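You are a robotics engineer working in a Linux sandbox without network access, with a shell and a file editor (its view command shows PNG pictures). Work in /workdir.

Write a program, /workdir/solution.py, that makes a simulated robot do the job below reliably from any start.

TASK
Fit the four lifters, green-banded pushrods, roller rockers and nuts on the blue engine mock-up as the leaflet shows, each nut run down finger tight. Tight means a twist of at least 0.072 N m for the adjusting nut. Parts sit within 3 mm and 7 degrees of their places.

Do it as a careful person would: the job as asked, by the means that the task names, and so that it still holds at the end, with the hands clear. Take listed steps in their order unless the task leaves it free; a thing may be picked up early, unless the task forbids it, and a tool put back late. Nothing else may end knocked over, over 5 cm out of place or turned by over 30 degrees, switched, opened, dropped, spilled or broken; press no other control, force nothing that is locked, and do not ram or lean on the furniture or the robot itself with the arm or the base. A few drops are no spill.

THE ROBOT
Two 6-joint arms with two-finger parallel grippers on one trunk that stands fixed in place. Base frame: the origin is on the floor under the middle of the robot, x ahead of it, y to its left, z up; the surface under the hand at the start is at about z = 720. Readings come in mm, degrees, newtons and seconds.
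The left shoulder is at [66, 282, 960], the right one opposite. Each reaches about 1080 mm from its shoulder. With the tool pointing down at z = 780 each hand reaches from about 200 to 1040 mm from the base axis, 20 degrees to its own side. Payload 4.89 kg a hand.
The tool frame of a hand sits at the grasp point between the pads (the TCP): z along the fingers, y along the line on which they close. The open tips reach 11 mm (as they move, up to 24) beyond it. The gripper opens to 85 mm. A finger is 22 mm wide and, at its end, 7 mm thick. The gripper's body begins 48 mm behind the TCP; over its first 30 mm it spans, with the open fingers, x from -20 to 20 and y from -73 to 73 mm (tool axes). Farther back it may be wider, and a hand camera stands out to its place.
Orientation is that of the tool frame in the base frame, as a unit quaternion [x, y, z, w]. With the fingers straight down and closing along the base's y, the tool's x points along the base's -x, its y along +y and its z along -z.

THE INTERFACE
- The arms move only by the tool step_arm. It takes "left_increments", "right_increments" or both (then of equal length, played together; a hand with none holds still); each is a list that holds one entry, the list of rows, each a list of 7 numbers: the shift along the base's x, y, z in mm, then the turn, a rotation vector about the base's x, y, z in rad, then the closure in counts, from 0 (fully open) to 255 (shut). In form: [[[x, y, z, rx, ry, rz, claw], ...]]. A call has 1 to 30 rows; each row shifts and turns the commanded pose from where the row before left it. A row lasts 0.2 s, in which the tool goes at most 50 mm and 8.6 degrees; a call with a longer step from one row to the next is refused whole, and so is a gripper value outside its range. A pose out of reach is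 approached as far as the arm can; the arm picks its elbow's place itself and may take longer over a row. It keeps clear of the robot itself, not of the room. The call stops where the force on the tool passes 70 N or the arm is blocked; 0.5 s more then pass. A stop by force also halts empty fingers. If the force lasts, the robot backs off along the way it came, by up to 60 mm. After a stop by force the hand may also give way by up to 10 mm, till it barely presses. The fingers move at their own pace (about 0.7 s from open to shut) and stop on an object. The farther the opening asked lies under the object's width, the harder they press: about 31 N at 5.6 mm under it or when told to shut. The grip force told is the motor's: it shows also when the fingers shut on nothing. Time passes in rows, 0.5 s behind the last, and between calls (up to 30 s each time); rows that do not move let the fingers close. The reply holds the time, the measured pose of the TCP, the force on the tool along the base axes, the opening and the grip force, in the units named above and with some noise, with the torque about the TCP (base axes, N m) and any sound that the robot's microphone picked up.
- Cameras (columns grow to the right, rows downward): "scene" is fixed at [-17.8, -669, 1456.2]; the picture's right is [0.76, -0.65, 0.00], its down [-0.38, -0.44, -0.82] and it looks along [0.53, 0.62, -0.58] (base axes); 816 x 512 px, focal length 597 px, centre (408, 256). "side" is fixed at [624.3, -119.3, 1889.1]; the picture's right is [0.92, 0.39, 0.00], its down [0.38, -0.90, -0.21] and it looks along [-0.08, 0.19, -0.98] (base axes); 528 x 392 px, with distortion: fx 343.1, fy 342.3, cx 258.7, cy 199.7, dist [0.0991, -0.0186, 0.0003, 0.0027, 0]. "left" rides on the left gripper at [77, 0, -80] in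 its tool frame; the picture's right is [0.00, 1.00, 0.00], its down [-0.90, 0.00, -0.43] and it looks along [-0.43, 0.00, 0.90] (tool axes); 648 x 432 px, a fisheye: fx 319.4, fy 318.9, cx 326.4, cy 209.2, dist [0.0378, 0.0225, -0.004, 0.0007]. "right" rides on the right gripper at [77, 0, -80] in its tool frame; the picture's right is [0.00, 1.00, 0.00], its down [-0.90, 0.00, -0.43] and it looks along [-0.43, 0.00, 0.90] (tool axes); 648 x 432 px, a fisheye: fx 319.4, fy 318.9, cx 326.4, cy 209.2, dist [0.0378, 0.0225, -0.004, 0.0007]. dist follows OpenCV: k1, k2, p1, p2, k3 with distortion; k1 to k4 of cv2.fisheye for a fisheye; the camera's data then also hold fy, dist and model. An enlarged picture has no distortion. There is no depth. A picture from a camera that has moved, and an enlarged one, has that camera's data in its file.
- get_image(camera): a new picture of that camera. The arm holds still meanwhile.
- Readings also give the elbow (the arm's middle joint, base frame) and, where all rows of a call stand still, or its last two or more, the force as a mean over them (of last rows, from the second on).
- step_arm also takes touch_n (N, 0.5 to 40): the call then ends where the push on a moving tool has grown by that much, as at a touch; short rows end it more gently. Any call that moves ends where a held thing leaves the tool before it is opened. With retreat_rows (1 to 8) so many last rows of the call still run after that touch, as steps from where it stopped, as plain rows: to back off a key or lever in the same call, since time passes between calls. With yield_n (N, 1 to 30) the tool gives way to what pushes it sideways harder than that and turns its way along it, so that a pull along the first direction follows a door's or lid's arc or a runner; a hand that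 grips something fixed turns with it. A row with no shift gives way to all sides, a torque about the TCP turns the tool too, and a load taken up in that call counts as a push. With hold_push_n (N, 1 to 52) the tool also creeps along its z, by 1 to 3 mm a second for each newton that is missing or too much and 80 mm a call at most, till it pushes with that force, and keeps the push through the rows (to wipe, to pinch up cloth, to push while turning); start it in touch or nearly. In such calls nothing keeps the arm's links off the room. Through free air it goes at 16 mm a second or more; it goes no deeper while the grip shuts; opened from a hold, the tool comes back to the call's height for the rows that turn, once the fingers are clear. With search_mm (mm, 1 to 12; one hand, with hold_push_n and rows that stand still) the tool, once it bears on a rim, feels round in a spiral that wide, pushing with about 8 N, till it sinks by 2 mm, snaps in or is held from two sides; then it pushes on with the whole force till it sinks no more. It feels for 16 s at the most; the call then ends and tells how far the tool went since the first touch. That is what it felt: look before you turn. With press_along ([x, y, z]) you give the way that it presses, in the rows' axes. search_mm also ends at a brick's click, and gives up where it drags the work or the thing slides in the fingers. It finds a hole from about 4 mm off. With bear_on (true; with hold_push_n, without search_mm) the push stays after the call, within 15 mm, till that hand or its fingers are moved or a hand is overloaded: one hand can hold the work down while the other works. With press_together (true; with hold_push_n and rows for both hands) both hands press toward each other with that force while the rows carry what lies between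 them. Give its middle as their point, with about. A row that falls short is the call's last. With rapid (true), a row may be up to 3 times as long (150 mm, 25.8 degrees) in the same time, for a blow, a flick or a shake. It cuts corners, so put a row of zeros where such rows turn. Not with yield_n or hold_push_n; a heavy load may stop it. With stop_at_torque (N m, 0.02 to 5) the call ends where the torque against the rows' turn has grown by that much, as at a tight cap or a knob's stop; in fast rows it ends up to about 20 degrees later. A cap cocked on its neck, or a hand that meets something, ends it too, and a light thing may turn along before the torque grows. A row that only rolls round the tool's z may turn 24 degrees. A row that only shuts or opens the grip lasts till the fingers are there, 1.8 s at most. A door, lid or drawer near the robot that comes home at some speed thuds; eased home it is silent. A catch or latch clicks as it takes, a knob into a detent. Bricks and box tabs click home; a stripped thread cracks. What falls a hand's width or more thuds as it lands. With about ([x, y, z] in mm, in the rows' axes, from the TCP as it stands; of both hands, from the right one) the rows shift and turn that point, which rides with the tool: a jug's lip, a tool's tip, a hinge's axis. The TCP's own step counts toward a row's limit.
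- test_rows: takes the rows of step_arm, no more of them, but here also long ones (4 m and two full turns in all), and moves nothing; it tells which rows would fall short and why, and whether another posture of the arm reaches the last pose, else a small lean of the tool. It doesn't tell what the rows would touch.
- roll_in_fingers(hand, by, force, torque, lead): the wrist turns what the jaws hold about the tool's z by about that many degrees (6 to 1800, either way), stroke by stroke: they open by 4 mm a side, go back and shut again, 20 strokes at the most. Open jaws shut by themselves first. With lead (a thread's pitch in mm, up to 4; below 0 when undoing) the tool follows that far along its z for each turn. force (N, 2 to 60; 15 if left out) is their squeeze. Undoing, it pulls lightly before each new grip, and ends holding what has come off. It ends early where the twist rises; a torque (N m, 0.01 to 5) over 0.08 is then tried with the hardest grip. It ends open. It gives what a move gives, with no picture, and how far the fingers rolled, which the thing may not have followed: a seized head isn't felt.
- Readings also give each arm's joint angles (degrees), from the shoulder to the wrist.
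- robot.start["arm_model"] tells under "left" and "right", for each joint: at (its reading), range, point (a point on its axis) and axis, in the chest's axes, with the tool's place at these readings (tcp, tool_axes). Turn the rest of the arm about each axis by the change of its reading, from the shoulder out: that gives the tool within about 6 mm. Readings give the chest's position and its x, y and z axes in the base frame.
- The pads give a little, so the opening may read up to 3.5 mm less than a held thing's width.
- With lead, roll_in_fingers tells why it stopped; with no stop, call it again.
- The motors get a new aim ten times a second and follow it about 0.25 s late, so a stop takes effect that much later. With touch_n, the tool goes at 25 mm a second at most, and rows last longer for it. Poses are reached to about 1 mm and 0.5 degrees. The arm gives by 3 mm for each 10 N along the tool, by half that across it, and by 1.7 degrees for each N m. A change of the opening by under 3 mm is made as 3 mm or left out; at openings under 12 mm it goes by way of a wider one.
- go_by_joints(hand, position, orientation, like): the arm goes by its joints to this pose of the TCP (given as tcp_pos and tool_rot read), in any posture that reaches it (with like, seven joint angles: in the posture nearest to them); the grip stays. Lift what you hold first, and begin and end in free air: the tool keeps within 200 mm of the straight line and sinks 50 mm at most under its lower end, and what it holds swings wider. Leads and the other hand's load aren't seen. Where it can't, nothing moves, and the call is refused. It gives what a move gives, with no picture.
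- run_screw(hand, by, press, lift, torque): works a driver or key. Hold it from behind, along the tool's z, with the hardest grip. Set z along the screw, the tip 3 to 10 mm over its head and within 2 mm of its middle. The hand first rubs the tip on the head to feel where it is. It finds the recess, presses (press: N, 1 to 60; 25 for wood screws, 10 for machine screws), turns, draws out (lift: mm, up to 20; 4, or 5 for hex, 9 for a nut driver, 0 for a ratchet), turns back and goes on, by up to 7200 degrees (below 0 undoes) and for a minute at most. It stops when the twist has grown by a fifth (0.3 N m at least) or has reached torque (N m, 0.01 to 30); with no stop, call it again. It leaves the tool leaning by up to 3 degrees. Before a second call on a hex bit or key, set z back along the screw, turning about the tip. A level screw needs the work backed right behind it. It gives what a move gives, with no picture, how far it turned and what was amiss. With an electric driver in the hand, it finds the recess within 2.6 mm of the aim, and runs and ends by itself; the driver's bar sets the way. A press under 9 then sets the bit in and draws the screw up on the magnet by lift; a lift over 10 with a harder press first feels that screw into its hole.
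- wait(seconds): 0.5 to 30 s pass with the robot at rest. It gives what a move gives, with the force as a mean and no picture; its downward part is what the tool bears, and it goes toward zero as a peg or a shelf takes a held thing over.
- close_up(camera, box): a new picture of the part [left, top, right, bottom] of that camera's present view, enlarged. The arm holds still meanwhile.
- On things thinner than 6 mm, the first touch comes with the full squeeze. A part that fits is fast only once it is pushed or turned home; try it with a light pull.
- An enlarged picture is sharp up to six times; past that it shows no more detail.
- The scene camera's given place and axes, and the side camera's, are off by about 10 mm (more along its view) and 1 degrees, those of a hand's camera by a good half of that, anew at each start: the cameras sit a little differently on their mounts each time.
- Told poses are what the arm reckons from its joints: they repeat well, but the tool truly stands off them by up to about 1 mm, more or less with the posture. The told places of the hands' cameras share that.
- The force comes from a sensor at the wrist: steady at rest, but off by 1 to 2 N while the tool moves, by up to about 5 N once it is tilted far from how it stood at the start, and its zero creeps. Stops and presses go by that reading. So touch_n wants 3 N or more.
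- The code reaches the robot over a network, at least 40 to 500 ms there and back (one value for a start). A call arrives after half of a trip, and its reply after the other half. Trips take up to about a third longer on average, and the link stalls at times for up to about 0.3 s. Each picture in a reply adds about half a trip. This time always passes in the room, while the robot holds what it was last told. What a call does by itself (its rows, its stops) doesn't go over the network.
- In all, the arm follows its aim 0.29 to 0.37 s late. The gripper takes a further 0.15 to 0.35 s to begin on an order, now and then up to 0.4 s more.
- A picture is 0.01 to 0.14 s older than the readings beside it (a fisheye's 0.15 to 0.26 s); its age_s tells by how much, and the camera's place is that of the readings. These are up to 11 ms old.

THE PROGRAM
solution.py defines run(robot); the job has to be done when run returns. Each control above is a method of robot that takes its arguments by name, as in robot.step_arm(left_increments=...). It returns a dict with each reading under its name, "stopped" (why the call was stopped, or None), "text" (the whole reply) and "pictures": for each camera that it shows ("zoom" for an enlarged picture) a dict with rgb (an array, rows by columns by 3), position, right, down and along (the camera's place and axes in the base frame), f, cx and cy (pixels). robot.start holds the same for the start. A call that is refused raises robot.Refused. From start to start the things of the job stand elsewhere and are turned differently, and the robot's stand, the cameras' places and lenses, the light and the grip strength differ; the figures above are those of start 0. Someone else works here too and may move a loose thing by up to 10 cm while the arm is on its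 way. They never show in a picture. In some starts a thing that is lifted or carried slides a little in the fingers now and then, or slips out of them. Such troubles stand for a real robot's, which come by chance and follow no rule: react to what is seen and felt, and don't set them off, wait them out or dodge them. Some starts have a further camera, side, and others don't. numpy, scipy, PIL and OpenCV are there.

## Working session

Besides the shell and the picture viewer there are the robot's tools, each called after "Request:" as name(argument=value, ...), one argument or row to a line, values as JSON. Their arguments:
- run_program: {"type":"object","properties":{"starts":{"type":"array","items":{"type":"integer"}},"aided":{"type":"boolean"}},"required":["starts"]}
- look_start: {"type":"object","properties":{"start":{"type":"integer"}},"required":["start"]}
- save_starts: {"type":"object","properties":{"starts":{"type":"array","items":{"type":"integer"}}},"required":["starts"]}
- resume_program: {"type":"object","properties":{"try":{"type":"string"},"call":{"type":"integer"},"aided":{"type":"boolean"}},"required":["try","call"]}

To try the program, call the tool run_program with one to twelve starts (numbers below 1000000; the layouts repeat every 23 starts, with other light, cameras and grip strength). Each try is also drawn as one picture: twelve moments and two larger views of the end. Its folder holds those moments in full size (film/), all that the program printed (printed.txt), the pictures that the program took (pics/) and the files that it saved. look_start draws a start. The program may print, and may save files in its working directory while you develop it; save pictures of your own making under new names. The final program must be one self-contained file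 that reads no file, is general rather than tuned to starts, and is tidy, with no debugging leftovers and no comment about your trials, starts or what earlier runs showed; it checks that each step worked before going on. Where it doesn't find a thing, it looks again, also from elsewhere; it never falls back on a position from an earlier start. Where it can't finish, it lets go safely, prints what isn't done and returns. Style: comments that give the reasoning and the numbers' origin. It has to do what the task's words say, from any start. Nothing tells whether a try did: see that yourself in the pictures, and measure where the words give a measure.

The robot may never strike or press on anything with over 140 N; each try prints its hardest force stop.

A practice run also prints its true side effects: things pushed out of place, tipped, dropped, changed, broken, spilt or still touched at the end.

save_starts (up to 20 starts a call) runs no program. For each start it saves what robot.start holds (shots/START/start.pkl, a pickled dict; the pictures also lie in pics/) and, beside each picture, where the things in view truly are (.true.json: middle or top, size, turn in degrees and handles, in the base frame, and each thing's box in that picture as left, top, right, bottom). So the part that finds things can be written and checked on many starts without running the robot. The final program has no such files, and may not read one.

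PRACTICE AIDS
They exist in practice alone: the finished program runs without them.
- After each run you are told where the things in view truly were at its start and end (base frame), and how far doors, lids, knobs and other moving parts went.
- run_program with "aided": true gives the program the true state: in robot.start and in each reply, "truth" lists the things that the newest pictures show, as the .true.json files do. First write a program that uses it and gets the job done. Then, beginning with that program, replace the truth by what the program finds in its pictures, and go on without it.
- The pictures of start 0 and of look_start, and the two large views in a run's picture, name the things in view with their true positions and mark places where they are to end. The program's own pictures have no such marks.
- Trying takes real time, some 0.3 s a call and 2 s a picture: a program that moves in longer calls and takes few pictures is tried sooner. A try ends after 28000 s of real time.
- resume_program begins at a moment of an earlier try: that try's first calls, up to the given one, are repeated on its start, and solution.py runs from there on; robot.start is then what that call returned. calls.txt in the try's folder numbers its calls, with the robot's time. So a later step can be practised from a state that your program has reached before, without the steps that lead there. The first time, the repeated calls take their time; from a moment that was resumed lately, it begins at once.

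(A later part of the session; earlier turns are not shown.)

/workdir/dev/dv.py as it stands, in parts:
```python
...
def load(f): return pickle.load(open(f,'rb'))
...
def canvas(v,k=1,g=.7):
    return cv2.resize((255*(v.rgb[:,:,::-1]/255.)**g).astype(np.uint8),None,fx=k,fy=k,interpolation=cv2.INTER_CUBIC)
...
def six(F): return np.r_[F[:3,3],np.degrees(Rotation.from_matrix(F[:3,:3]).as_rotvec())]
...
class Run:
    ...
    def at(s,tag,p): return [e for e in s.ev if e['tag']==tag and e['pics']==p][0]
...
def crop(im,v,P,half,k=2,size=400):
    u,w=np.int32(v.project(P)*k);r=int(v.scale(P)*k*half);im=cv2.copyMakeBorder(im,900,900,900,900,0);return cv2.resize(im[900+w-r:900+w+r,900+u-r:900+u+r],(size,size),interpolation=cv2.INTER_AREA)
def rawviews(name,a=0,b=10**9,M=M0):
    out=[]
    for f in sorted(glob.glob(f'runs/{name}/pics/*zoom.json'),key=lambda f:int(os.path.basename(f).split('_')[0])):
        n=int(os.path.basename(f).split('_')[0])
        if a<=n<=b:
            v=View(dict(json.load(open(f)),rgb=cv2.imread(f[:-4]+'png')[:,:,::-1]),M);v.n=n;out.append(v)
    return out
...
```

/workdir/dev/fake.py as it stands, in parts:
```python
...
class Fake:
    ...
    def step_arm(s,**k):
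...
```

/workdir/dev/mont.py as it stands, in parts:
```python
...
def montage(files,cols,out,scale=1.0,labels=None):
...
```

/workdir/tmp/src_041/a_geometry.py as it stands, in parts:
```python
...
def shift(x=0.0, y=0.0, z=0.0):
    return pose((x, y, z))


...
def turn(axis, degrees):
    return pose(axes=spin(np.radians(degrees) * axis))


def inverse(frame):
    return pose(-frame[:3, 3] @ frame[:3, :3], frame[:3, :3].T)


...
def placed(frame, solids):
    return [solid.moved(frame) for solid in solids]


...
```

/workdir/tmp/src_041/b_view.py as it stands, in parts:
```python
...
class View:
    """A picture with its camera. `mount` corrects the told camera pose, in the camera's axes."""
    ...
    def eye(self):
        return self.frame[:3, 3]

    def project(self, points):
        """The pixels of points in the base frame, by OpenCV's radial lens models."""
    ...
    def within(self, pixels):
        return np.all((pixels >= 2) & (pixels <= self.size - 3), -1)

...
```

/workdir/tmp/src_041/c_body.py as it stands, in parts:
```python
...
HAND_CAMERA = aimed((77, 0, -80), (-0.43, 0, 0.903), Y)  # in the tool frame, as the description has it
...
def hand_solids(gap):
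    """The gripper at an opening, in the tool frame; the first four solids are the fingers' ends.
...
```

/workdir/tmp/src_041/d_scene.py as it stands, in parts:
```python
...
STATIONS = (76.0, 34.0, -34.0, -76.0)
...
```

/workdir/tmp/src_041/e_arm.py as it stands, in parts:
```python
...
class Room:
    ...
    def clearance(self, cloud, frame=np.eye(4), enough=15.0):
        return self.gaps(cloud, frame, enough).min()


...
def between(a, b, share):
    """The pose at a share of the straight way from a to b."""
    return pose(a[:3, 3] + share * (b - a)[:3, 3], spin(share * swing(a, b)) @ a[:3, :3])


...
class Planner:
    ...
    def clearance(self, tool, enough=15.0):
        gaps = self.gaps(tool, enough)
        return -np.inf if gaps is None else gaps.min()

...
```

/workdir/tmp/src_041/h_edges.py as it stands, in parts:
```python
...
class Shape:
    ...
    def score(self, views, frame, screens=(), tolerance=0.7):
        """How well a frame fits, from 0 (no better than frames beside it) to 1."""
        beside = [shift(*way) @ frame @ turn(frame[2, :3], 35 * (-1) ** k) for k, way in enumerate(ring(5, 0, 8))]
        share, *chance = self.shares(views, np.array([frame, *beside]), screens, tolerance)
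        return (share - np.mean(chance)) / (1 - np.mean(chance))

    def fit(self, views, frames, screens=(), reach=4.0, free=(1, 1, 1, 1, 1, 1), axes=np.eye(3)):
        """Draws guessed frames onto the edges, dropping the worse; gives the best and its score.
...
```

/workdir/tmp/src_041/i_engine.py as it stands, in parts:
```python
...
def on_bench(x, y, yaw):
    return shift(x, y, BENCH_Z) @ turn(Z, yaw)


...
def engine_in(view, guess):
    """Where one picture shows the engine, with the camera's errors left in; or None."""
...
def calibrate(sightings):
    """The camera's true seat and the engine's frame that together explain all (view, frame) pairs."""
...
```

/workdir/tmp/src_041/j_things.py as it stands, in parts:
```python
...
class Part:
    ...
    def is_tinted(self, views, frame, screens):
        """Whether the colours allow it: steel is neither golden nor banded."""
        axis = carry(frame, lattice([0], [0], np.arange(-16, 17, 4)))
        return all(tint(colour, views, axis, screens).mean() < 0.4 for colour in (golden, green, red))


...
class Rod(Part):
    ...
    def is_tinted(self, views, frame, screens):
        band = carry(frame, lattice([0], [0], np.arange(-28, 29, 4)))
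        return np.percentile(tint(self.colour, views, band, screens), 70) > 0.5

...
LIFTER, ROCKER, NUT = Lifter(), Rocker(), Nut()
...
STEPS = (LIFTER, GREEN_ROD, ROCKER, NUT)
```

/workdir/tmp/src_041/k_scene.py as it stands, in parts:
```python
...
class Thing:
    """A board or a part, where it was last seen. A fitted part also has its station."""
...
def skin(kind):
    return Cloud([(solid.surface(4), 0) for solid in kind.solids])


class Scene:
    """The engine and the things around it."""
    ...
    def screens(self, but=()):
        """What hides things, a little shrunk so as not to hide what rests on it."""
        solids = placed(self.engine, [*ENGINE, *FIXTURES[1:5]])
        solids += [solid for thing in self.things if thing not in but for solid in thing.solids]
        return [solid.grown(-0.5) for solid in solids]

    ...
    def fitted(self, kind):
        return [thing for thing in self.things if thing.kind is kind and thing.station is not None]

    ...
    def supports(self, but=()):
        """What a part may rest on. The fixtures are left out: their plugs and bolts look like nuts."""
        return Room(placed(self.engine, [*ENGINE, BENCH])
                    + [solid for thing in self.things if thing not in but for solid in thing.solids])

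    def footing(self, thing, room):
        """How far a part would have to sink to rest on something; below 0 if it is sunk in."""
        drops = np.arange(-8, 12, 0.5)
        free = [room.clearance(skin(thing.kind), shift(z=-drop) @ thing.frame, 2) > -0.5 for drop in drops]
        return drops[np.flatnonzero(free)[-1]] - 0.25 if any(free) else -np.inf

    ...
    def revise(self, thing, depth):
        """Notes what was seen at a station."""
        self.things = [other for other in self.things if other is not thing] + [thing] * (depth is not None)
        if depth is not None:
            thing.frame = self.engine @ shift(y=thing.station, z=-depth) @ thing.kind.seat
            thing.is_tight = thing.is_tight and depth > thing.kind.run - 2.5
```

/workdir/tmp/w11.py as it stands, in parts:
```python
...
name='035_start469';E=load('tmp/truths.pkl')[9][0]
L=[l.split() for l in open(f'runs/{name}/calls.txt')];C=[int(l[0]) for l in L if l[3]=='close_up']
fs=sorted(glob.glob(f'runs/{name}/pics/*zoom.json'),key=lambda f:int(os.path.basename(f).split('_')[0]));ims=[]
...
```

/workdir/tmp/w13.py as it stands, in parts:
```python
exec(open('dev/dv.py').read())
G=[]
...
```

View /workdir/runs/042_start701/film.png

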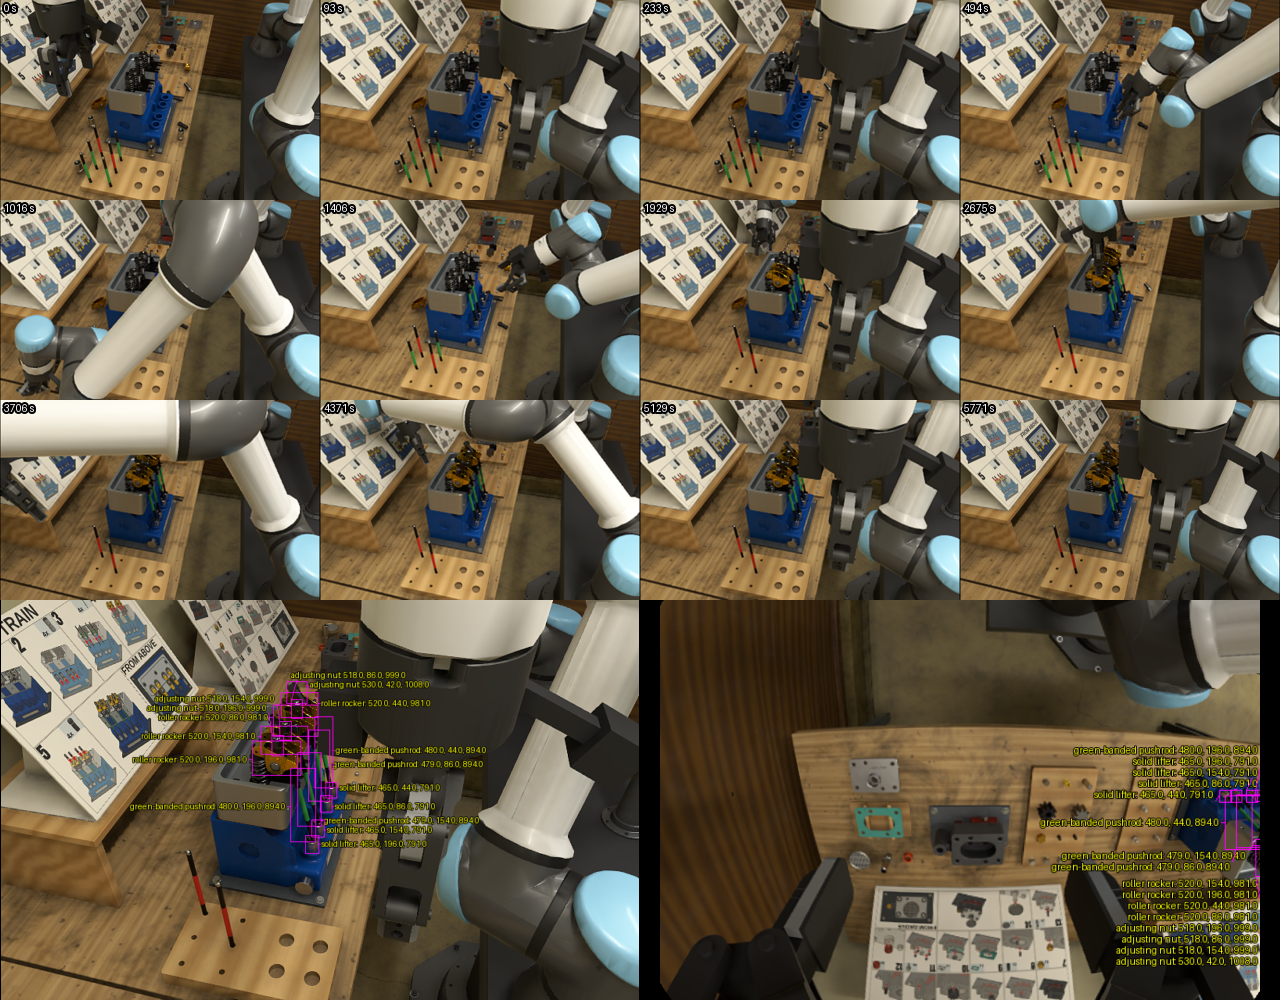

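```bash
cd /workdir && cat dev/mont.py; cat > tmp/x4.py <<'E'
exec(open('dev/dv.py').read())
import shutil
name='042_start701';P=np.array([524,44,1005.])
T={int(l.split()[0]):float(l.split()[1]) for l in open(f'runs/{name}/calls.txt')}
out=[]
for f in sorted(glob.glob(f'runs/{name}/pics/*zoom.json'),key=lambda f:int(os.path.basename(f).split('_')[0])):
    n=int(os.path.basename(f).split('_')[0]);d=json.load(open(f))
    if n<560: continue
    v=View(dict(d,rgb=cv2.imread(f[:-4]+'png')[:,:,::-1]),np.eye(4))
    if v.within(v.project(P)) and v.scale(P)>3.0: out.append((n,v))
print([(n,T.get(n)) for n,v in out])
ims=[]
for n,v in out[:40]:
    im=crop(canvas(v,1),v,P,55,1,240);cv2.putText(im,str(n),(3,15),0,.5,(0,255,255));ims.append(im)
while len(ims)%8: ims.append(ims[0]*0)
cv2.imwrite('tmp/x4.png',np.vstack([np.hstack(ims[i:i+8]) for i in range(0,len(ims),8)]))
E
python -W ignore tmp/x4.py; grep -n roll_in runs/042_start701/calls.txt
```

```text
import sys,cv2,numpy as np
def montage(files,cols,out,scale=1.0,labels=None):
    ims=[cv2.imread(f) if isinstance(f,str) else f for f in files]
    ims=[cv2.resize(i,None,fx=scale,fy=scale,interpolation=cv2.INTER_AREA if scale<1 else cv2.INTER_CUBIC) for i in ims]
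    h=max(i.shape[0] for i in ims);w=max(i.shape[1] for i in ims)
    rows=(len(ims)+cols-1)//cols
    M=np.zeros((rows*h,cols*w,3),np.uint8)
    for k,i in enumerate(ims):
        r,c=divmod(k,cols);M[r*h:r*h+i.shape[0],c*w:c*w+i.shape[1]]=i
        l=labels[k] if labels else (files[k][-22:] if isinstance(files[k],str) else str(k))
        cv2.putText(M,l,(c*w+3,r*h+12),0,0.4,(0,255,255),1)
    cv2.imwrite(out,M)
if __name__=='__main__':
    montage(sys.argv[4:],int(sys.argv[2]),sys.argv[1],float(sys.argv[3]))
[(668, 2086.4), (698, 2200.3), (793, 2515.3), (795, 2528.9), (797, 2538.2), (910, 3014.1), (1169, 3842.7), (1171, 3843.8), (1173, 3845.1), (1327, 4476.5), (1329, 4481.1), (1331, 4482.0), (1559, 5099.9), (1561, 5104.0), (1563, 5105.1), (1566, 5110.0), (1568, 5118.1), (1570, 5126.7)]
804:804 2613.1 s roll_in_fingers
805:805 2675.1 s roll_in_fingers
806:806 2709.8 s roll_in_fingers
807:807 2722.4 s roll_in_fingers
1085:1085 3519.1 s roll_in_fingers
1086:1086 3580.7 s roll_in_fingers
1087:1087 3615.8 s roll_in_fingers
1088:1088 3630.7 s roll_in_fingers
1285:1285 4234.0 s roll_in_fingers
1286:1286 4296.7 s roll_in_fingers
1287:1287 4332.9 s roll_in_fingers
1288:1288 4345.4 s roll_in_fingers
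```

View /workdir/tmp/x4.png

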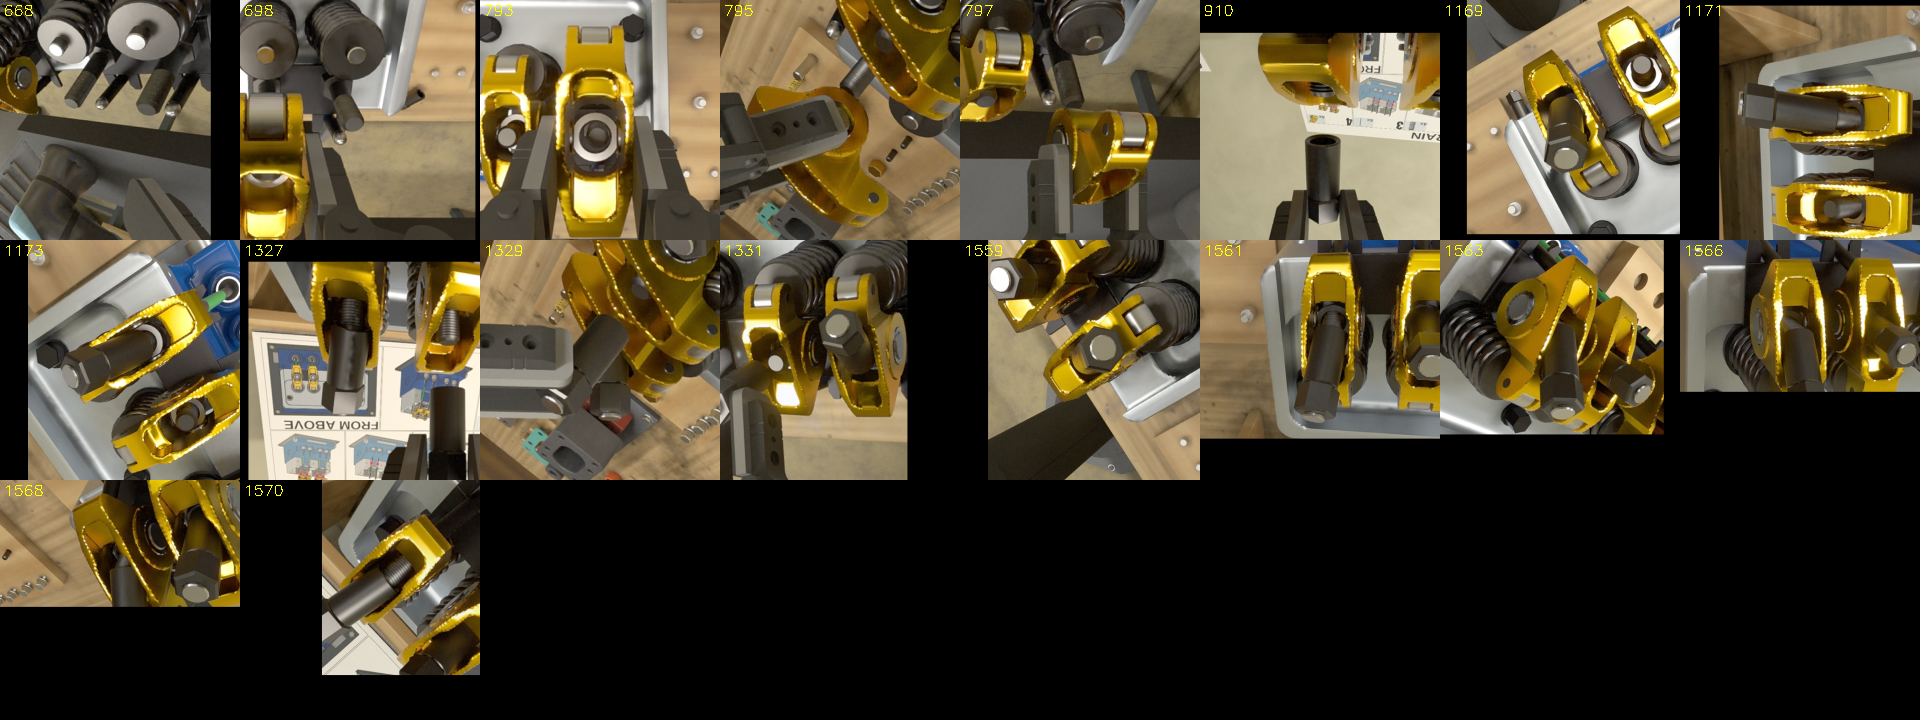

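```bash
cd /workdir && sed -n '895,935p;1088,1175p' runs/042_start701/calls.txt | awk '{printf "%s %s %s | ",$1,$2,substr($4,1,4)}'; cat > tmp/x5.py <<'E'
exec(open('dev/dv.py').read())
name=sys.argv[1];a,b=map(int,sys.argv[2:4])
fs=[f for f in sorted(glob.glob(f'runs/{name}/pics/*zoom.png'),key=lambda f:int(os.path.basename(f).split('_')[0])) if a<=int(os.path.basename(f).split('_')[0])<=b]
montage(fs,6,'tmp/x5.png',0.42)
E
python -W ignore tmp/x5.py 042_start701 1095 1168
```

```text
895 2940.7 step | 896 2941.2 clos | 897 2941.7 clos | 898 2978.3 step | 899 2978.7 clos | 900 2983.1 step | 901 2983.4 clos | 902 2989.9 step | 903 2990.3 clos | 904 2992.6 clos | 905 3000.3 step | 906 3002.6 step | 907 3009.8 step | 908 3010.2 clos | 909 3013.8 step | 910 3014.1 clos | 911 3017.8 step | 912 3018.2 clos | 913 3022.7 step | 914 3023.1 clos | 915 3023.6 clos | 916 3027.5 step | 917 3027.9 clos | 918 3028.5 clos | 919 3032.6 step | 920 3033.0 clos | 921 3033.5 clos | 922 3034.2 clos | 923 3034.9 clos | 924 3038.6 step | 925 3039.0 clos | 926 3039.6 clos | 927 3040.1 clos | 928 3040.8 clos | 929 3044.7 step | 930 3045.0 clos | 931 3045.6 clos | 932 3053.0 step | 933 3054.4 step | 934 3061.6 step | 935 3064.1 step | 1088 3630.7 roll | 1089 3633.3 step | 1090 3636.3 step | 1091 3638.8 step | 1092 3639.2 clos | 1093 3642.8 step | 1094 3643.1 clos | 1095 3646.9 step | 1096 3647.3 clos | 1097 3659.9 step | 1098 3660.3 clos | 1099 3666.6 step | 1100 3667.1 clos | 1101 3670.5 step | 1102 3670.9 clos | 1103 3677.2 step | 1104 3677.7 clos | 1105 3681.3 step | 1106 3681.8 clos | 1107 3685.0 step | 1108 3685.4 clos | 1109 3690.5 step | 1110 3690.8 clos | 1111 3691.3 clos | 1112 3695.2 step | 1113 3695.7 clos | 1114 3696.2 clos | 1115 3700.3 step | 1116 3700.7 clos | 1117 3701.3 clos | 1118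 3701.8 clos | 1119 3702.4 clos | 1120 3706.1 step | 1121 3706.4 clos | 1122 3707.1 clos | 1123 3707.7 clos | 1124 3708.3 clos | 1125 3712.2 step | 1126 3712.7 clos | 1127 3713.3 clos | 1128 3720.7 step | 1129 3722.2 step | 1130 3729.3 step | 1131 3731.8 step | 1132 3732.3 clos | 1133 3732.8 clos | 1134 3737.6 step | 1135 3738.0 clos | 1136 3738.6 clos | 1137 3743.1 step | 1138 3743.4 clos | 1139 3744.0 clos | 1140 3744.7 clos | 1141 3745.2 clos | 1142 3749.4 step | 1143 3749.9 clos | 1144 3750.5 clos | 1145 3751.2 clos | 1146 3751.8 clos | 1147 3755.7 step | 1148 3756.0 clos | 1149 3756.6 clos | 1150 3793.4 step | 1151 3793.9 clos | 1152 3797.8 step | 1153 3798.1 clos | 1154 3802.4 step | 1155 3802.7 clos | 1156 3812.3 step | 1157 3819.5 step | 1158 3819.9 clos | 1159 3823.5 step | 1160 3824.0 clos | 1161 3827.7 step | 1162 3828.1 clos | 1163 3832.6 step | 1164 3833.1 clos | 1165 3833.7 clos | 1166 3837.6 step | 1167 3838.0 clos | 1168 3838.6 clos | 1169 3842.7 step | 1170 3843.2 clos | 1171 3843.8 clos | 1172 3844.5 clos | 1173 3845.1 clos | 1174 3848.8 step | 1175 3849.2 clos | 
```

View /workdir/tmp/x5.png

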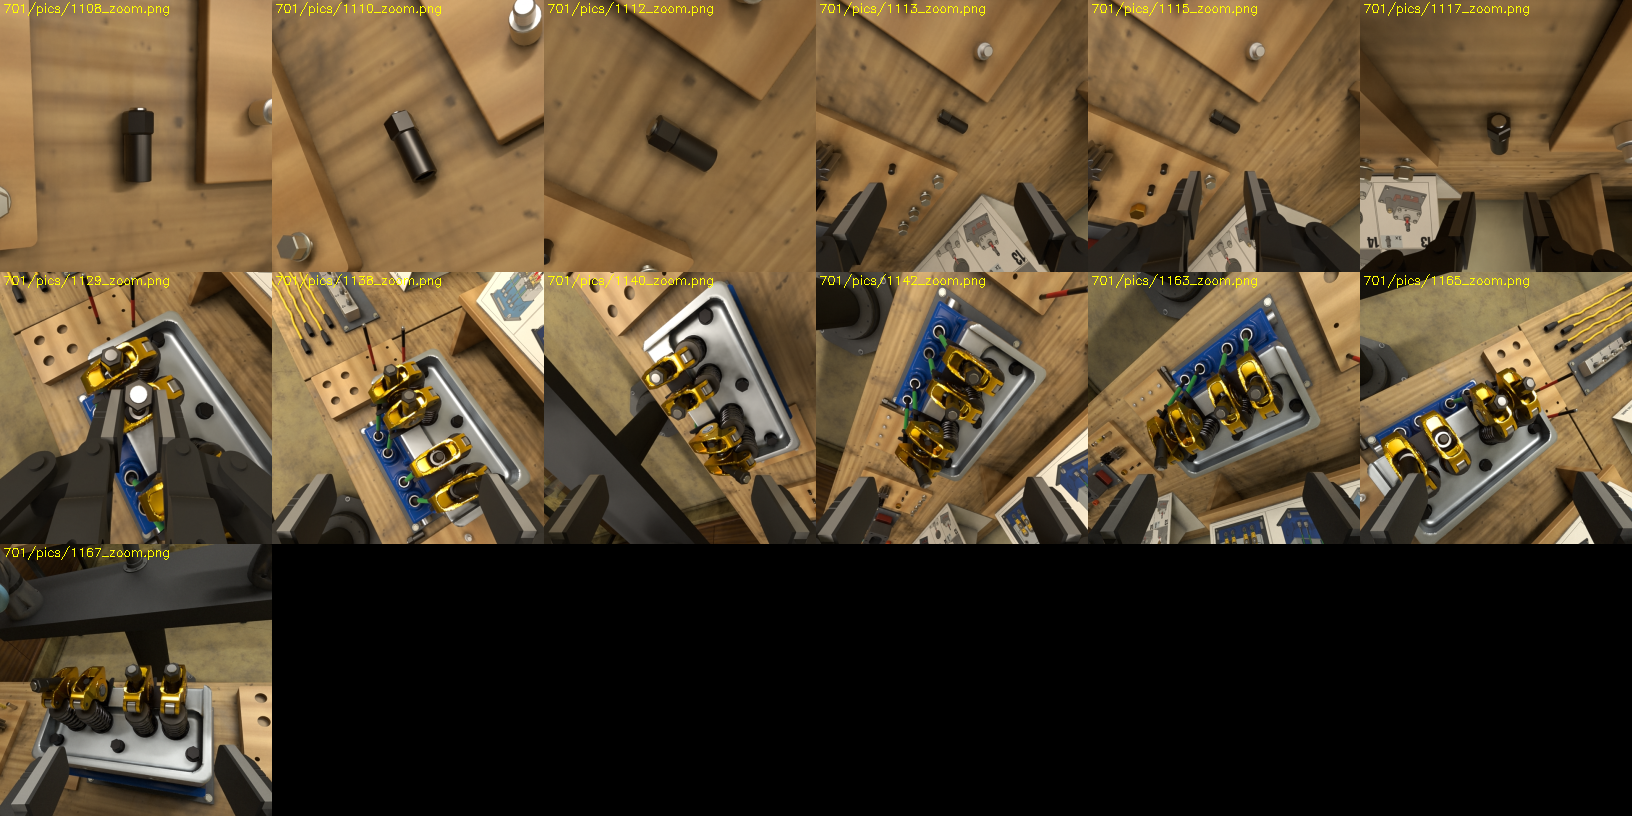

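```bash
cd /workdir && python -W ignore tmp/x5.py 042_start701 885 945; sed -n '808,872p' runs/042_start701/calls.txt | awk '{printf "%s %s %s | ",$1,$2,substr($4,1,4)}'; cat runs/042_start701/pics/910_zoom.json
```

```text
808 2725.1 step | 809 2727.8 step | 810 2729.8 step | 811 2730.2 clos | 812 2734.0 step | 813 2734.4 clos | 814 2738.1 step | 815 2738.5 clos | 816 2765.6 step | 817 2766.0 clos | 818 2770.2 step | 819 2770.6 clos | 820 2775.7 step | 821 2778.9 step | 822 2779.3 clos | 823 2782.0 clos | 824 2784.4 step | 825 2788.9 step | 826 2789.3 clos | 827 2796.5 step | 828 2803.6 step | 829 2808.7 step | 830 2809.1 clos | 831 2813.2 step | 832 2814.6 step | 833 2816.2 step | 834 2817.9 step | 835 2819.5 step | 836 2821.3 step | 837 2822.9 step | 838 2824.5 step | 839 2826.6 step | 840 2830.0 step | 841 2837.3 step | 842 2840.0 step | 843 2840.3 clos | 844 2841.9 step | 845 2843.9 step | 846 2845.5 step | 847 2847.1 step | 848 2850.1 step | 849 2852.2 step | 850 2859.6 step | 851 2861.6 step | 852 2862.0 clos | 853 2866.0 step | 854 2866.4 clos | 855 2869.8 step | 856 2870.2 clos | 857 2875.3 step | 858 2875.7 clos | 859 2876.3 clos | 860 2880.2 step | 861 2880.6 clos | 862 2881.1 clos | 863 2885.2 step | 864 2885.6 clos | 865 2886.2 clos | 866 2886.8 clos | 867 2887.4 clos | 868 2891.1 step | 869 2891.5 clos | 870 2892.1 clos | 871 2892.8 clos | 872 2893.4 clos | {"position": [420.9, 69.8, 971.8], "right": [0.2515, 0.9679, 0.002], "down": [-0.4216, 0.1077, 0.9004], "along": [0.8712, -0.2272, 0.4351], "f": 447.7, "cx": 311.2, "cy": 229.8, "age_s": 0.235}
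```

View /workdir/tmp/x5.png

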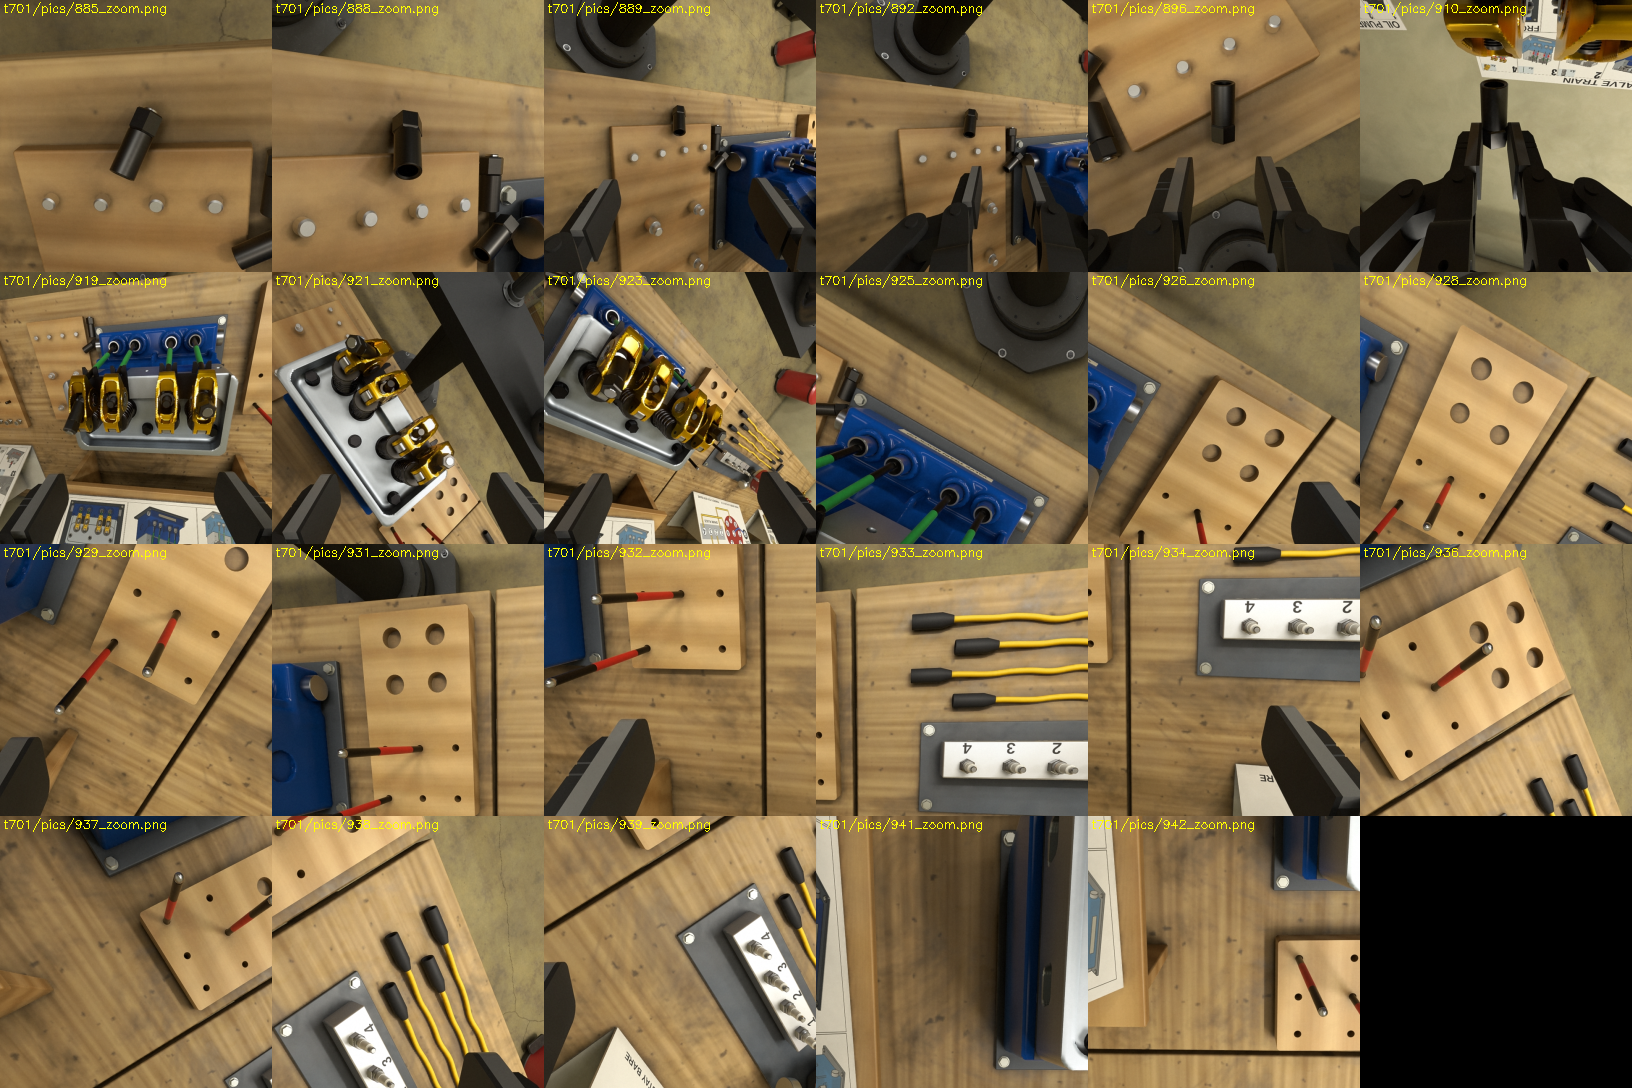

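```bash
cd /workdir && mkdir -p keep/701/pics && cp runs/042_start701/pics/* keep/701/pics/ && cat > tmp/x6.py <<'E'
exec(open('dev/dv.py').read())
name='042_start701'
V=rawviews(name,0,40,np.eye(4));E=on_bench(518,120,0)
f='tmp/cal701.pkl'
if not os.path.exists(f):
    C=[]
    for g in (V[:6],V[6:12]):
        for v in g: v.fingers=placed(v.told@inverse(HAND_CAMERA),hand_solids(85)[:10])
        S=[(v,engine_in(v,E)) for v in g];C.append(calibrate([s for s in S if s[1] is not None]))
    pickle.dump(C,open(f,'wb'))
C=load(f);E=between(C[0][1],C[1][1],.5)
def views(a,b,side):
    V=rawviews(name,a,b,C[side][0])
    for v in V: v.fingers=placed(v.told@inverse(HAND_CAMERA),hand_solids(85)[:10])
    return V
def scene(nuts):
    sc=Scene(E)
    for k in STEPS[:3]:
        for y in STATIONS: sc.revise(sc.at(k,y),0)
    for y in STATIONS[:nuts]: sc.revise(sc.at(NUT,y),7)
    return sc
if __name__=='__main__':
  for a,b in ((919,923),(1169,1173),(1559,1563)):
    for side in (0,1):
        V=views(a,b,side);sc=scene(2)
        G=[E@shift(0,-76,272)@turn(Z,az)@turn(Y,l)@shift(z=20)@turn(Z,r) for az in range(0,360,30) for l in (20,35) for r in (0,30)]
        F,s=NUT.fit(V,G,sc.screens());t=Thing(NUT,F)
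        print(a,side,six(inverse(E)@F)[:3],F[:3,2],round(s,2),round(NUT.shape.score(V,F,sc.screens(),1.0),2),sc.supports().clearance(skin(NUT),F),sc.footing(t,sc.supports()),NUT.is_tinted(V,F,sc.screens()),sc.supports(sc.fitted(ROCKER)).clearance(skin(NUT),F))
E
python -W ignore tmp/x6.py
```

```text
919 0 [ 11.84 -78.45 288.17] [ 0.58 -0.07  0.81] 0.72 0.79 -7.120029251566683 -inf True -4.345052646810001
919 1 [ 12.2  -75.19 284.88] [ 0.44 -0.1   0.89] 0.31 0.38 -7.238533241996174 -inf True -4.198873594641638
1169 0 [ 11.8  -77.95 288.46] [ 0.59 -0.11  0.8 ] 0.9 0.94 -7.191113597731377 -inf True -4.386578944974076
1169 1 [  8.67 -75.16 284.47] [ 0.73 -0.07  0.68] 0.42 0.48 -7.478868678249361 -inf True -4.037558569322398
1559 0 [ 11.58 -78.28 288.37] [ 0.59 -0.1   0.8 ] 0.8 0.85 -7.498829119461657 -inf True -4.414624750274224
1559 1 [  7.81 -73.39 287.57] [ 0.59 -0.09  0.8 ] 0.53 0.59 -7.449494595647712 -inf True -4.221572914347735
```

```bash
cd /workdir && cp solution.py keep/solution_041.py && cat > solution.py <<'E'
def run(robot):
    def show(r):
        print({k: v for k, v in r.items() if k not in ("pictures", "text", "truth") and not k.startswith("left") and not k.startswith("chest")})
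    show(robot.start)
    show(robot.step_arm(right_increments=[[[0, 0, -2.5, 0, 0, 0, 255]] * 6], touch_n=4))
E
```

```text
(no output)
```

Request:
resume_program(
  try="042_start701",
  call=847,
)

```text
start 701: the program ran to its end; ended at 2850 s after 1 calls; force stops 0; side effects: vt nut3 is still touched; picture: runs/043_start701/film.png
truly, at the start (base frame, mm): solid lifter middle [670.0, 397.0, 745.0], turned 129.0 degrees; green-banded pushrod middle [546.0, 439.0, 809.0], turned -89.0 degrees; roller rocker middle [423.0, -264.0, 739.0], turned 97.0 degrees; solid lifter middle [458.0, 281.0, 745.0], turned 51.0 degrees; green-banded pushrod middle [547.0, 343.0, 809.0], turned -89.0 degrees; roller rocker middle [634.0, -254.0, 739.0], turned 120.0 degrees; solid lifter middle [376.0, 181.0, 745.0], turned 178.0 degrees; green-banded pushrod middle [611.0, 440.0, 809.0], turned -89.0 degrees; roller rocker middle [732.0, 87.0, 739.0], turned -150.0 degrees; solid lifter middle [715.0, 201.0, 745.0], turned 76.0 degrees; green-banded pushrod middle [611.0, 392.0, 809.0], turned -89.0 degrees; roller rocker middle [709.0, -88.0, 739.0], turned 99.0 degrees; adjusting nut middle [379.0, 118.0, 728.0], turned 64.0 degrees; adjusting nut middle [425.0, -33.0, 728.0], turned -91.0 degrees; adjusting nut middle [464.0, -36.0, 738.0], turned -153.0 degrees; adjusting nut middle [396.0, -114.0, 737.0], turned -117.0 degrees
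truly, at the end (base frame, mm): solid lifter middle [465.0, 86.0, 791.0], turned -98.0 degrees; green-banded pushrod middle [480.0, 154.0, 894.0], turned -105.0 degrees; roller rocker middle [520.0, 154.0, 981.0], turned -180.0 degrees; solid lifter middle [465.0, 154.0, 791.0], turned 166.0 degrees; green-banded pushrod middle [480.0, 86.0, 894.0], turned -120.0 degrees; roller rocker middle [520.0, 196.0, 981.0], turned 178.0 degrees; solid lifter middle [465.0, 196.0, 791.0], turned 101.0 degrees; green-banded pushrod middle [480.0, 196.0, 894.0], turned -119.0 degrees; roller rocker middle [520.0, 44.0, 981.0], turned 180.0 degrees; solid lifter middle [465.0, 44.0, 791.0], turned 124.0 degrees; green-banded pushrod middle [480.0, 44.0, 894.0], turned -105.0 degrees; roller rocker middle [520.0, 86.0, 981.0], turned 178.0 degrees; adjusting nut middle [518.0, 196.0, 999.0], turned 83.0 degrees; adjusting nut middle [425.0, -33.0, 728.0], turned -91.0 degrees; adjusting nut middle [464.0, -36.0, 738.0], turned -153.0 degrees; adjusting nut middle [520.0, 43.0, 1016.0], turned 89.0 degrees
3 (left hand): the force on the tool changed by as much as was asked; the commanded pose now lies on the row's line, as far along as the tool got", 'clock': 2847.1, 'right_tcp_pos': [300.3, -600.2, 1229.6], 'right_tool_rot': [0.003, 1.0, 0.001, 0.0], 'right_ft_force': [-0.3, 0.7, 0.9], 'right_ft_torque': [-0.1, -0.03, 0.02], 'right_finger_gap': 85.1, 'right_gripper_force': 0.1, 'right_joint angles': [-63.5, -27.8, 0.0, 97.5, 69.5, 89.9, -63.2], 'right_elbow': [-21.9, -239.1, 1335.9], 'stopped in row 3 (left hand)': "the force on the tool changed by as much as was asked; the commanded pose now lies on the row's line, as far along as the tool got", 'arm_model': {'left': {'at': [-20.92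, -2.43, 0.0, 87.88, 85.43, 90.0, -20.95], 'range': [[-170.0, 170.0], [-95.0, 112.0], [0.0, 0.0], [2.0, 164.0], [-66.0, 273.0], [-170.0, 170.0], [-175.0, 175.0]], 'point': [[60.0, 420.0, 0.0], [109.3, 291.1, 0.0], [109.3, 291.1, 0.0], [45.7, 407.0, 424.6], [410.7, 546.6, 455.7], [456.1, 427.9, 455.7], [549.4, 463.6, 355.6]], 'axis': [[0.0, 0.0, -1.0], [-0.357, 0.9341, 0.0], [0.0, 0.0, 0.0], [-0.357, 0.9341, 0.0], [0.357, -0.9341, 0.0], [0.9341, 0.357, -0.0004], [0.0004, 0.0001, 1.0]], 'slides': [False, False, False, False, False, False, False], 'tcp': [549.4, 463.6, 213.6], 'tool_axes': [[-1.0, 0.0005, 0.0004], [0.0005, 1.0, -0.0001], [-0.0004, -0.0001, -1.0]]}, 'right': {'at': [31.92, 10.83, 0.0, 79.38, 90.2, 90.01, 31.91], 'range': [[-170.0, 170.0], [-95.0, 112.0], [0.0, 0.0], [2.0, 164.0], [-66.0, 273.0], [-170.0, 170.0], [-175.0, 175.0]], 'point': [[60.0, -420.0, 0.0], [-13.0, -302.9, 0.0], [-13.0, -302.9, 0.0], [124.1, -371.8, 417.4], [456.8, -164.5, 416.0], [389.7, -56.8, 416.0], [474.5, -3.9, 315.9]], 'axis': [[0.0, 0.0, 1.0], [-0.5288, 0.8488, 0.0], [0.0, 0.0, 0.0], [-0.5288, 0.8488, 0.0], [0.5288, -0.8488, 0.0], [-0.8488, -0.5288, 0.0003], [-0.0002, -0.0002, -1.0]], 'slides': [False, False, False, False, False, False, False], 'tcp': [474.5, -3.9, 173.9], 'tool_axes': [[-1.0, -0.0003, 0.0002], [-0.0003, 1.0, -0.0002], [-0.0002, -0.0002, -1.0]]}}}
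{'stopped': None, 'clock': 2849.4, 'right_tcp_pos': [300.4, -600.5, 1214.6], 'right_tool_rot': [0.003, 1.0, 0.003, -0.001], 'right_ft_force': [-0.7, 0.7, 0.8], 'right_ft_torque': [-0.11, -0.08, 0.02], 'right_finger_gap': 0.0, 'right_gripper_force': 16.0, 'right_joint angles': [-63.5, -28.4, 0.0, 100.1, 71.4, 89.9, -63.2], 'right_elbow': [-23.9, -236.2, 1334.0], "right joints allow a turn about the tool's z of": [230.0, -110.0]}
```

```bash
cd /workdir && cp keep/solution_041.py solution.py
```

```text
(no output)
```

```bash
cd /workdir && cat dev/hook.py | head -80; ls runs/*/log.txt | wc -l; for f in runs/0{2,3}*/log.txt; do n=$(grep -c hold_push $f); [ $n -gt 0 ] && echo -n "$(basename $(dirname $f)):$n "; done; head -c 1500 runs/043_start701/printed.txt
```

```text
import pickle as _pk,time as _tm,traceback as _tb
np.set_printoptions(precision=1,suppress=True,linewidth=200)
_G=dict(job=None,pics=0,truth=[],views=[],ev=[],fit=None)
def _v(x,n=1): return ','.join(f'{a:.{n}f}' for a in np.ravel(x))
def _six(F,n=1): return _v(np.r_[F[:3,3],np.degrees(Rotation.from_matrix(F[:3,:3]).as_rotvec())],n)
def _e(p): return _v(carry(inverse(_G['job'].scene.engine),p),0)
def _log(*a):
    j=_G['job'];t=max(x.reply['clock'] for x in j.arms)
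    open('log.txt','a').write(f"{t:.0f} p{_G['pics']} "+' '.join(map(str,a))+'\n')
def _snap(tag,**k):
    j=_G['job']
    _G['ev'].append(dict(tag=tag,pics=_G['pics'],E=j.scene.engine,things=[(t.kind.name,t.frame,t.score,t.station) for t in j.scene.things],arms=[(a.engine,a.mount,a.aim,a.gap) for a in j.arms],truth=_G['truth'],**k))
    _pk.dump(dict(ev=_G['ev'],views=_G['views']),open('ev.pkl','wb'))
def _tr(kind,F):
    c=[t for t in _G['truth'] if kind.name in t['name']];m=carry(F,kind.middle)
    if not c: return ''
    t=min(c,key=lambda t:norm(m-t['centre']));return f"[err {_v(m-t['centre'])} tilt {angle(F[:3,2],Z):.0f}/{t['tilt']:.0f}]"
def _wrap(cls,name,after=None,before=None):
    f=getattr(cls,name)
    def g(*a,**k):
        b=before and before(*a,**k)
        r=f(*a,**k)
        try: after and after(r,*a,**k)
        except Exception as e: _log('hookError',name,repr(e))
        return r
    setattr(cls,name,g)
def _pic(v,arm,*a):
    _G['pics']+=1;_G['views'].append(dict(v.__dict__,rgb=None,fingers=(arm.tool,arm.gap),cache={}))
_wrap(Arm,'picture',_pic)
_wrap(Shape,'fit',lambda r,*a,**k:_G.update(fit=r))
_wrap(Job,'__init__',lambda r,j,*a:_G.update(job=j))
_wrap(Job,'find_engine',lambda r,j:_log('engine',*[_six(a.engine,2) for a in j.able_arms()]))
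_wrap(Scene,'take_stock',lambda r,s,V,*a:(_snap('stock',n=len(V)),_log('stock',len(s.things),*[f'{t.kind.name[:3]}{t.score*100:.0f}'+(f'({_e(t.middle)})' if t.score<.5 else '') for t in s.things if t.station is None])))
_wrap(Scene,'measure',lambda r,s,t,V:_log('measure',t.kind.name,r,len(V),f'{t.score:.2f}',_e(t.middle),_tr(t.kind,t.frame)),lambda s,t,V:_snap('measure',i=s.things.index(t),n=len(V)))
def _ch(m,j,arm,t):
    _snap('choose',i=j.scene.things.index(t),arm=arm.side)
    _log('choose',arm.side,m and f"{m.thing.kind.name} st {m.station} cost {m.cost:.1f} w {m.grip.width} gaps {m.take.gap} {m.put.gap} grip {_six(m.grip.tool,0)} lean {angle((m.take.frames[0]@m.grip.tool)[:3,2],-Z):.0f}>{angle((m.put.frames[0]@m.grip.tool)[:3,2],-Z):.0f}"+(' PINCH' if m.grip.slack>9 else ''),f"{_tm.process_time():.0f}cpu")
_wrap(Job,'plan',_ch)
_wrap(Job,'take',lambda h,j,m:_log('took gap',m.arm.gap,f"sc {_G['fit'][1]:.2f}",'trim',_v((_G['fit'][0]-m.thing.frame)[:3,3]),'dev',_v((h@m.grip.tool)[:3,3])))
_wrap(Job,'in_hand',lambda r,j,m,h,d:(_snap('in_hand',held=h,grip=tuple(m.grip),kind=m.thing.kind.name,fit=_G['fit']),_log('in_hand',f"{_G['fit'][1]:.2f}",'slid',_v((r-h)[:3,3]),f'{turned(r,h):.1f}',_tr(m.thing.kind,m.arm.tool@r))))
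def _dis(r,s,t,V,E):
    exp=t in s.things
    if exp!=(r is not None) or len(V)==4 or exp and t is _G.get('last'):
        _snap('seat',kind=t.kind.name,st=t.station,n=len(V),fit=_G['fit'],res=r)
        _log('seat' if exp==(r is not None) else 'SURPRISE',t.kind.name,t.station,len(V),r if r is None else round(r,1),f"{_G['fit'][1]:.2f}",_six(inverse(E@shift(y=t.station)@t.kind.seat)@_G['fit'][0]))
_wrap(Scene,'depth_in_seat',_dis)
_wrap(Job,'insert',None,lambda j,m,h:_G.update(last=m.thing))
_wrap(Job,'set_down',lambda r,j,m,h:_log('set down',m.thing.kind.name,_e(m.thing.middle)))
_KEYS={'clock','arm_model','stopped','text','pictures','truth','chest position','chest axes'}
def _fol(r,arm,poses,**k):
    x=[f'{k}:{str(v)[:90]}' for k,v in arm.reply.items() if k not in _KEYS and not k.startswith(('left_','right_')) and not any(w in k for w in('joints allow','hardest press','stopped in row'))]
    if x and poses: _log(' extra',*x)
    if r: _log(' stop',arm.side[0],k.get('touch_n',''),r[:42],'short',_v((arm.tool-poses[-1])[:3,3]),'at',_e(arm.tool[:3,3]),'F',_v(arm.reading('ft_force'),0))
_wrap(Arm,'follow',_fol)
_wrap(Arm,'roll',lambda r,arm,**k:_log(' roll',r,(arm.reply['stopped'] or '')[:50],f'z {arm.tool[2,3]:.1f}',*[f'{k}:{v}' for k,v in arm.reply.items() if 'sound' in k or 'hear' in k]))
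_adv=Job.advance
def _advance(j,*a):
    try: return _adv(j,*a)
    except Trouble as t:
        _log('TROUBLE',t);_snap('trouble');_G['n']=_G.get('n',0)+1
        if _G['n']>=_MAX: raise KeyboardInterrupt
        raise
Job.advance=_advance
_run=run
class _R:
    def __init__(s,r): s._r=r
    def __getattr__(s,n): return getattr(s._r,n)
    def close_up(s,**k):
        r=s._r.close_up(**k);_G['truth']=r.get('truth',[]);return r
def run(robot):
    global print
    _p=print;print=lambda *a:'again' in a[0] or _log('PRINT',*a)
    try: _run(_R(robot))
    except KeyboardInterrupt: pass
    except Exception: _log('CRASH',_tb.format_exc()[-900:]);_p('CRASH')
    s=_G['job'].scene;_snap('end');_p([s.lacking(k) for k in STEPS],_G.get('n',0))
47
{'stopped': "stopped in row 3 (left hand): the force on the tool changed by as much as was asked; the commanded pose now lies on the row's line, as far along as the tool got", 'clock': 2847.1, 'right_tcp_pos': [300.3, -600.2, 1229.6], 'right_tool_rot': [0.003, 1.0, 0.001, 0.0], 'right_ft_force': [-0.3, 0.7, 0.9], 'right_ft_torque': [-0.1, -0.03, 0.02], 'right_finger_gap': 85.1, 'right_gripper_force': 0.1, 'right_joint angles': [-63.5, -27.8, 0.0, 97.5, 69.5, 89.9, -63.2], 'right_elbow': [-21.9, -239.1, 1335.9], 'stopped in row 3 (left hand)': "the force on the tool changed by as much as was asked; the commanded pose now lies on the row's line, as far along as the tool got", 'arm_model': {'left': {'at': [-20.92, -2.43, 0.0, 87.88, 85.43, 90.0, -20.95], 'range': [[-170.0, 170.0], [-95.0, 112.0], [0.0, 0.0], [2.0, 164.0], [-66.0, 273.0], [-170.0, 170.0], [-175.0, 175.0]], 'point': [[60.0, 420.0, 0.0], [109.3, 291.1, 0.0], [109.3, 291.1, 0.0], [45.7, 407.0, 424.6], [410.7, 546.6, 455.7], [456.1, 427.9, 455.7], [549.4, 463.6, 355.6]], 'axis':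 [[0.0, 0.0, -1.0], [-0.357, 0.9341, 0.0], [0.0, 0.0, 0.0], [-0.357, 0.9341, 0.0], [0.357, -0.9341, 0.0], [0.9341, 0.357, -0.0004], [0.0004, 0.0001, 1.0]], 'slides': [False, False, False, False, False, False, False], 'tcp': [549.4, 463.6, 213.6], 'tool_axes': [[-1.0, 0.0005, 0.0004], [0.0005, 1.0, -0.0001], [-0.0004, -0.0001, -1.0]]}, 'right': {'at': [31.92, 10.83, 0.0, 79.38, 90.2, 90.01, 31.91], 'range': [[-170.0, 170.0], [-95.0, 112.0], [0.
```

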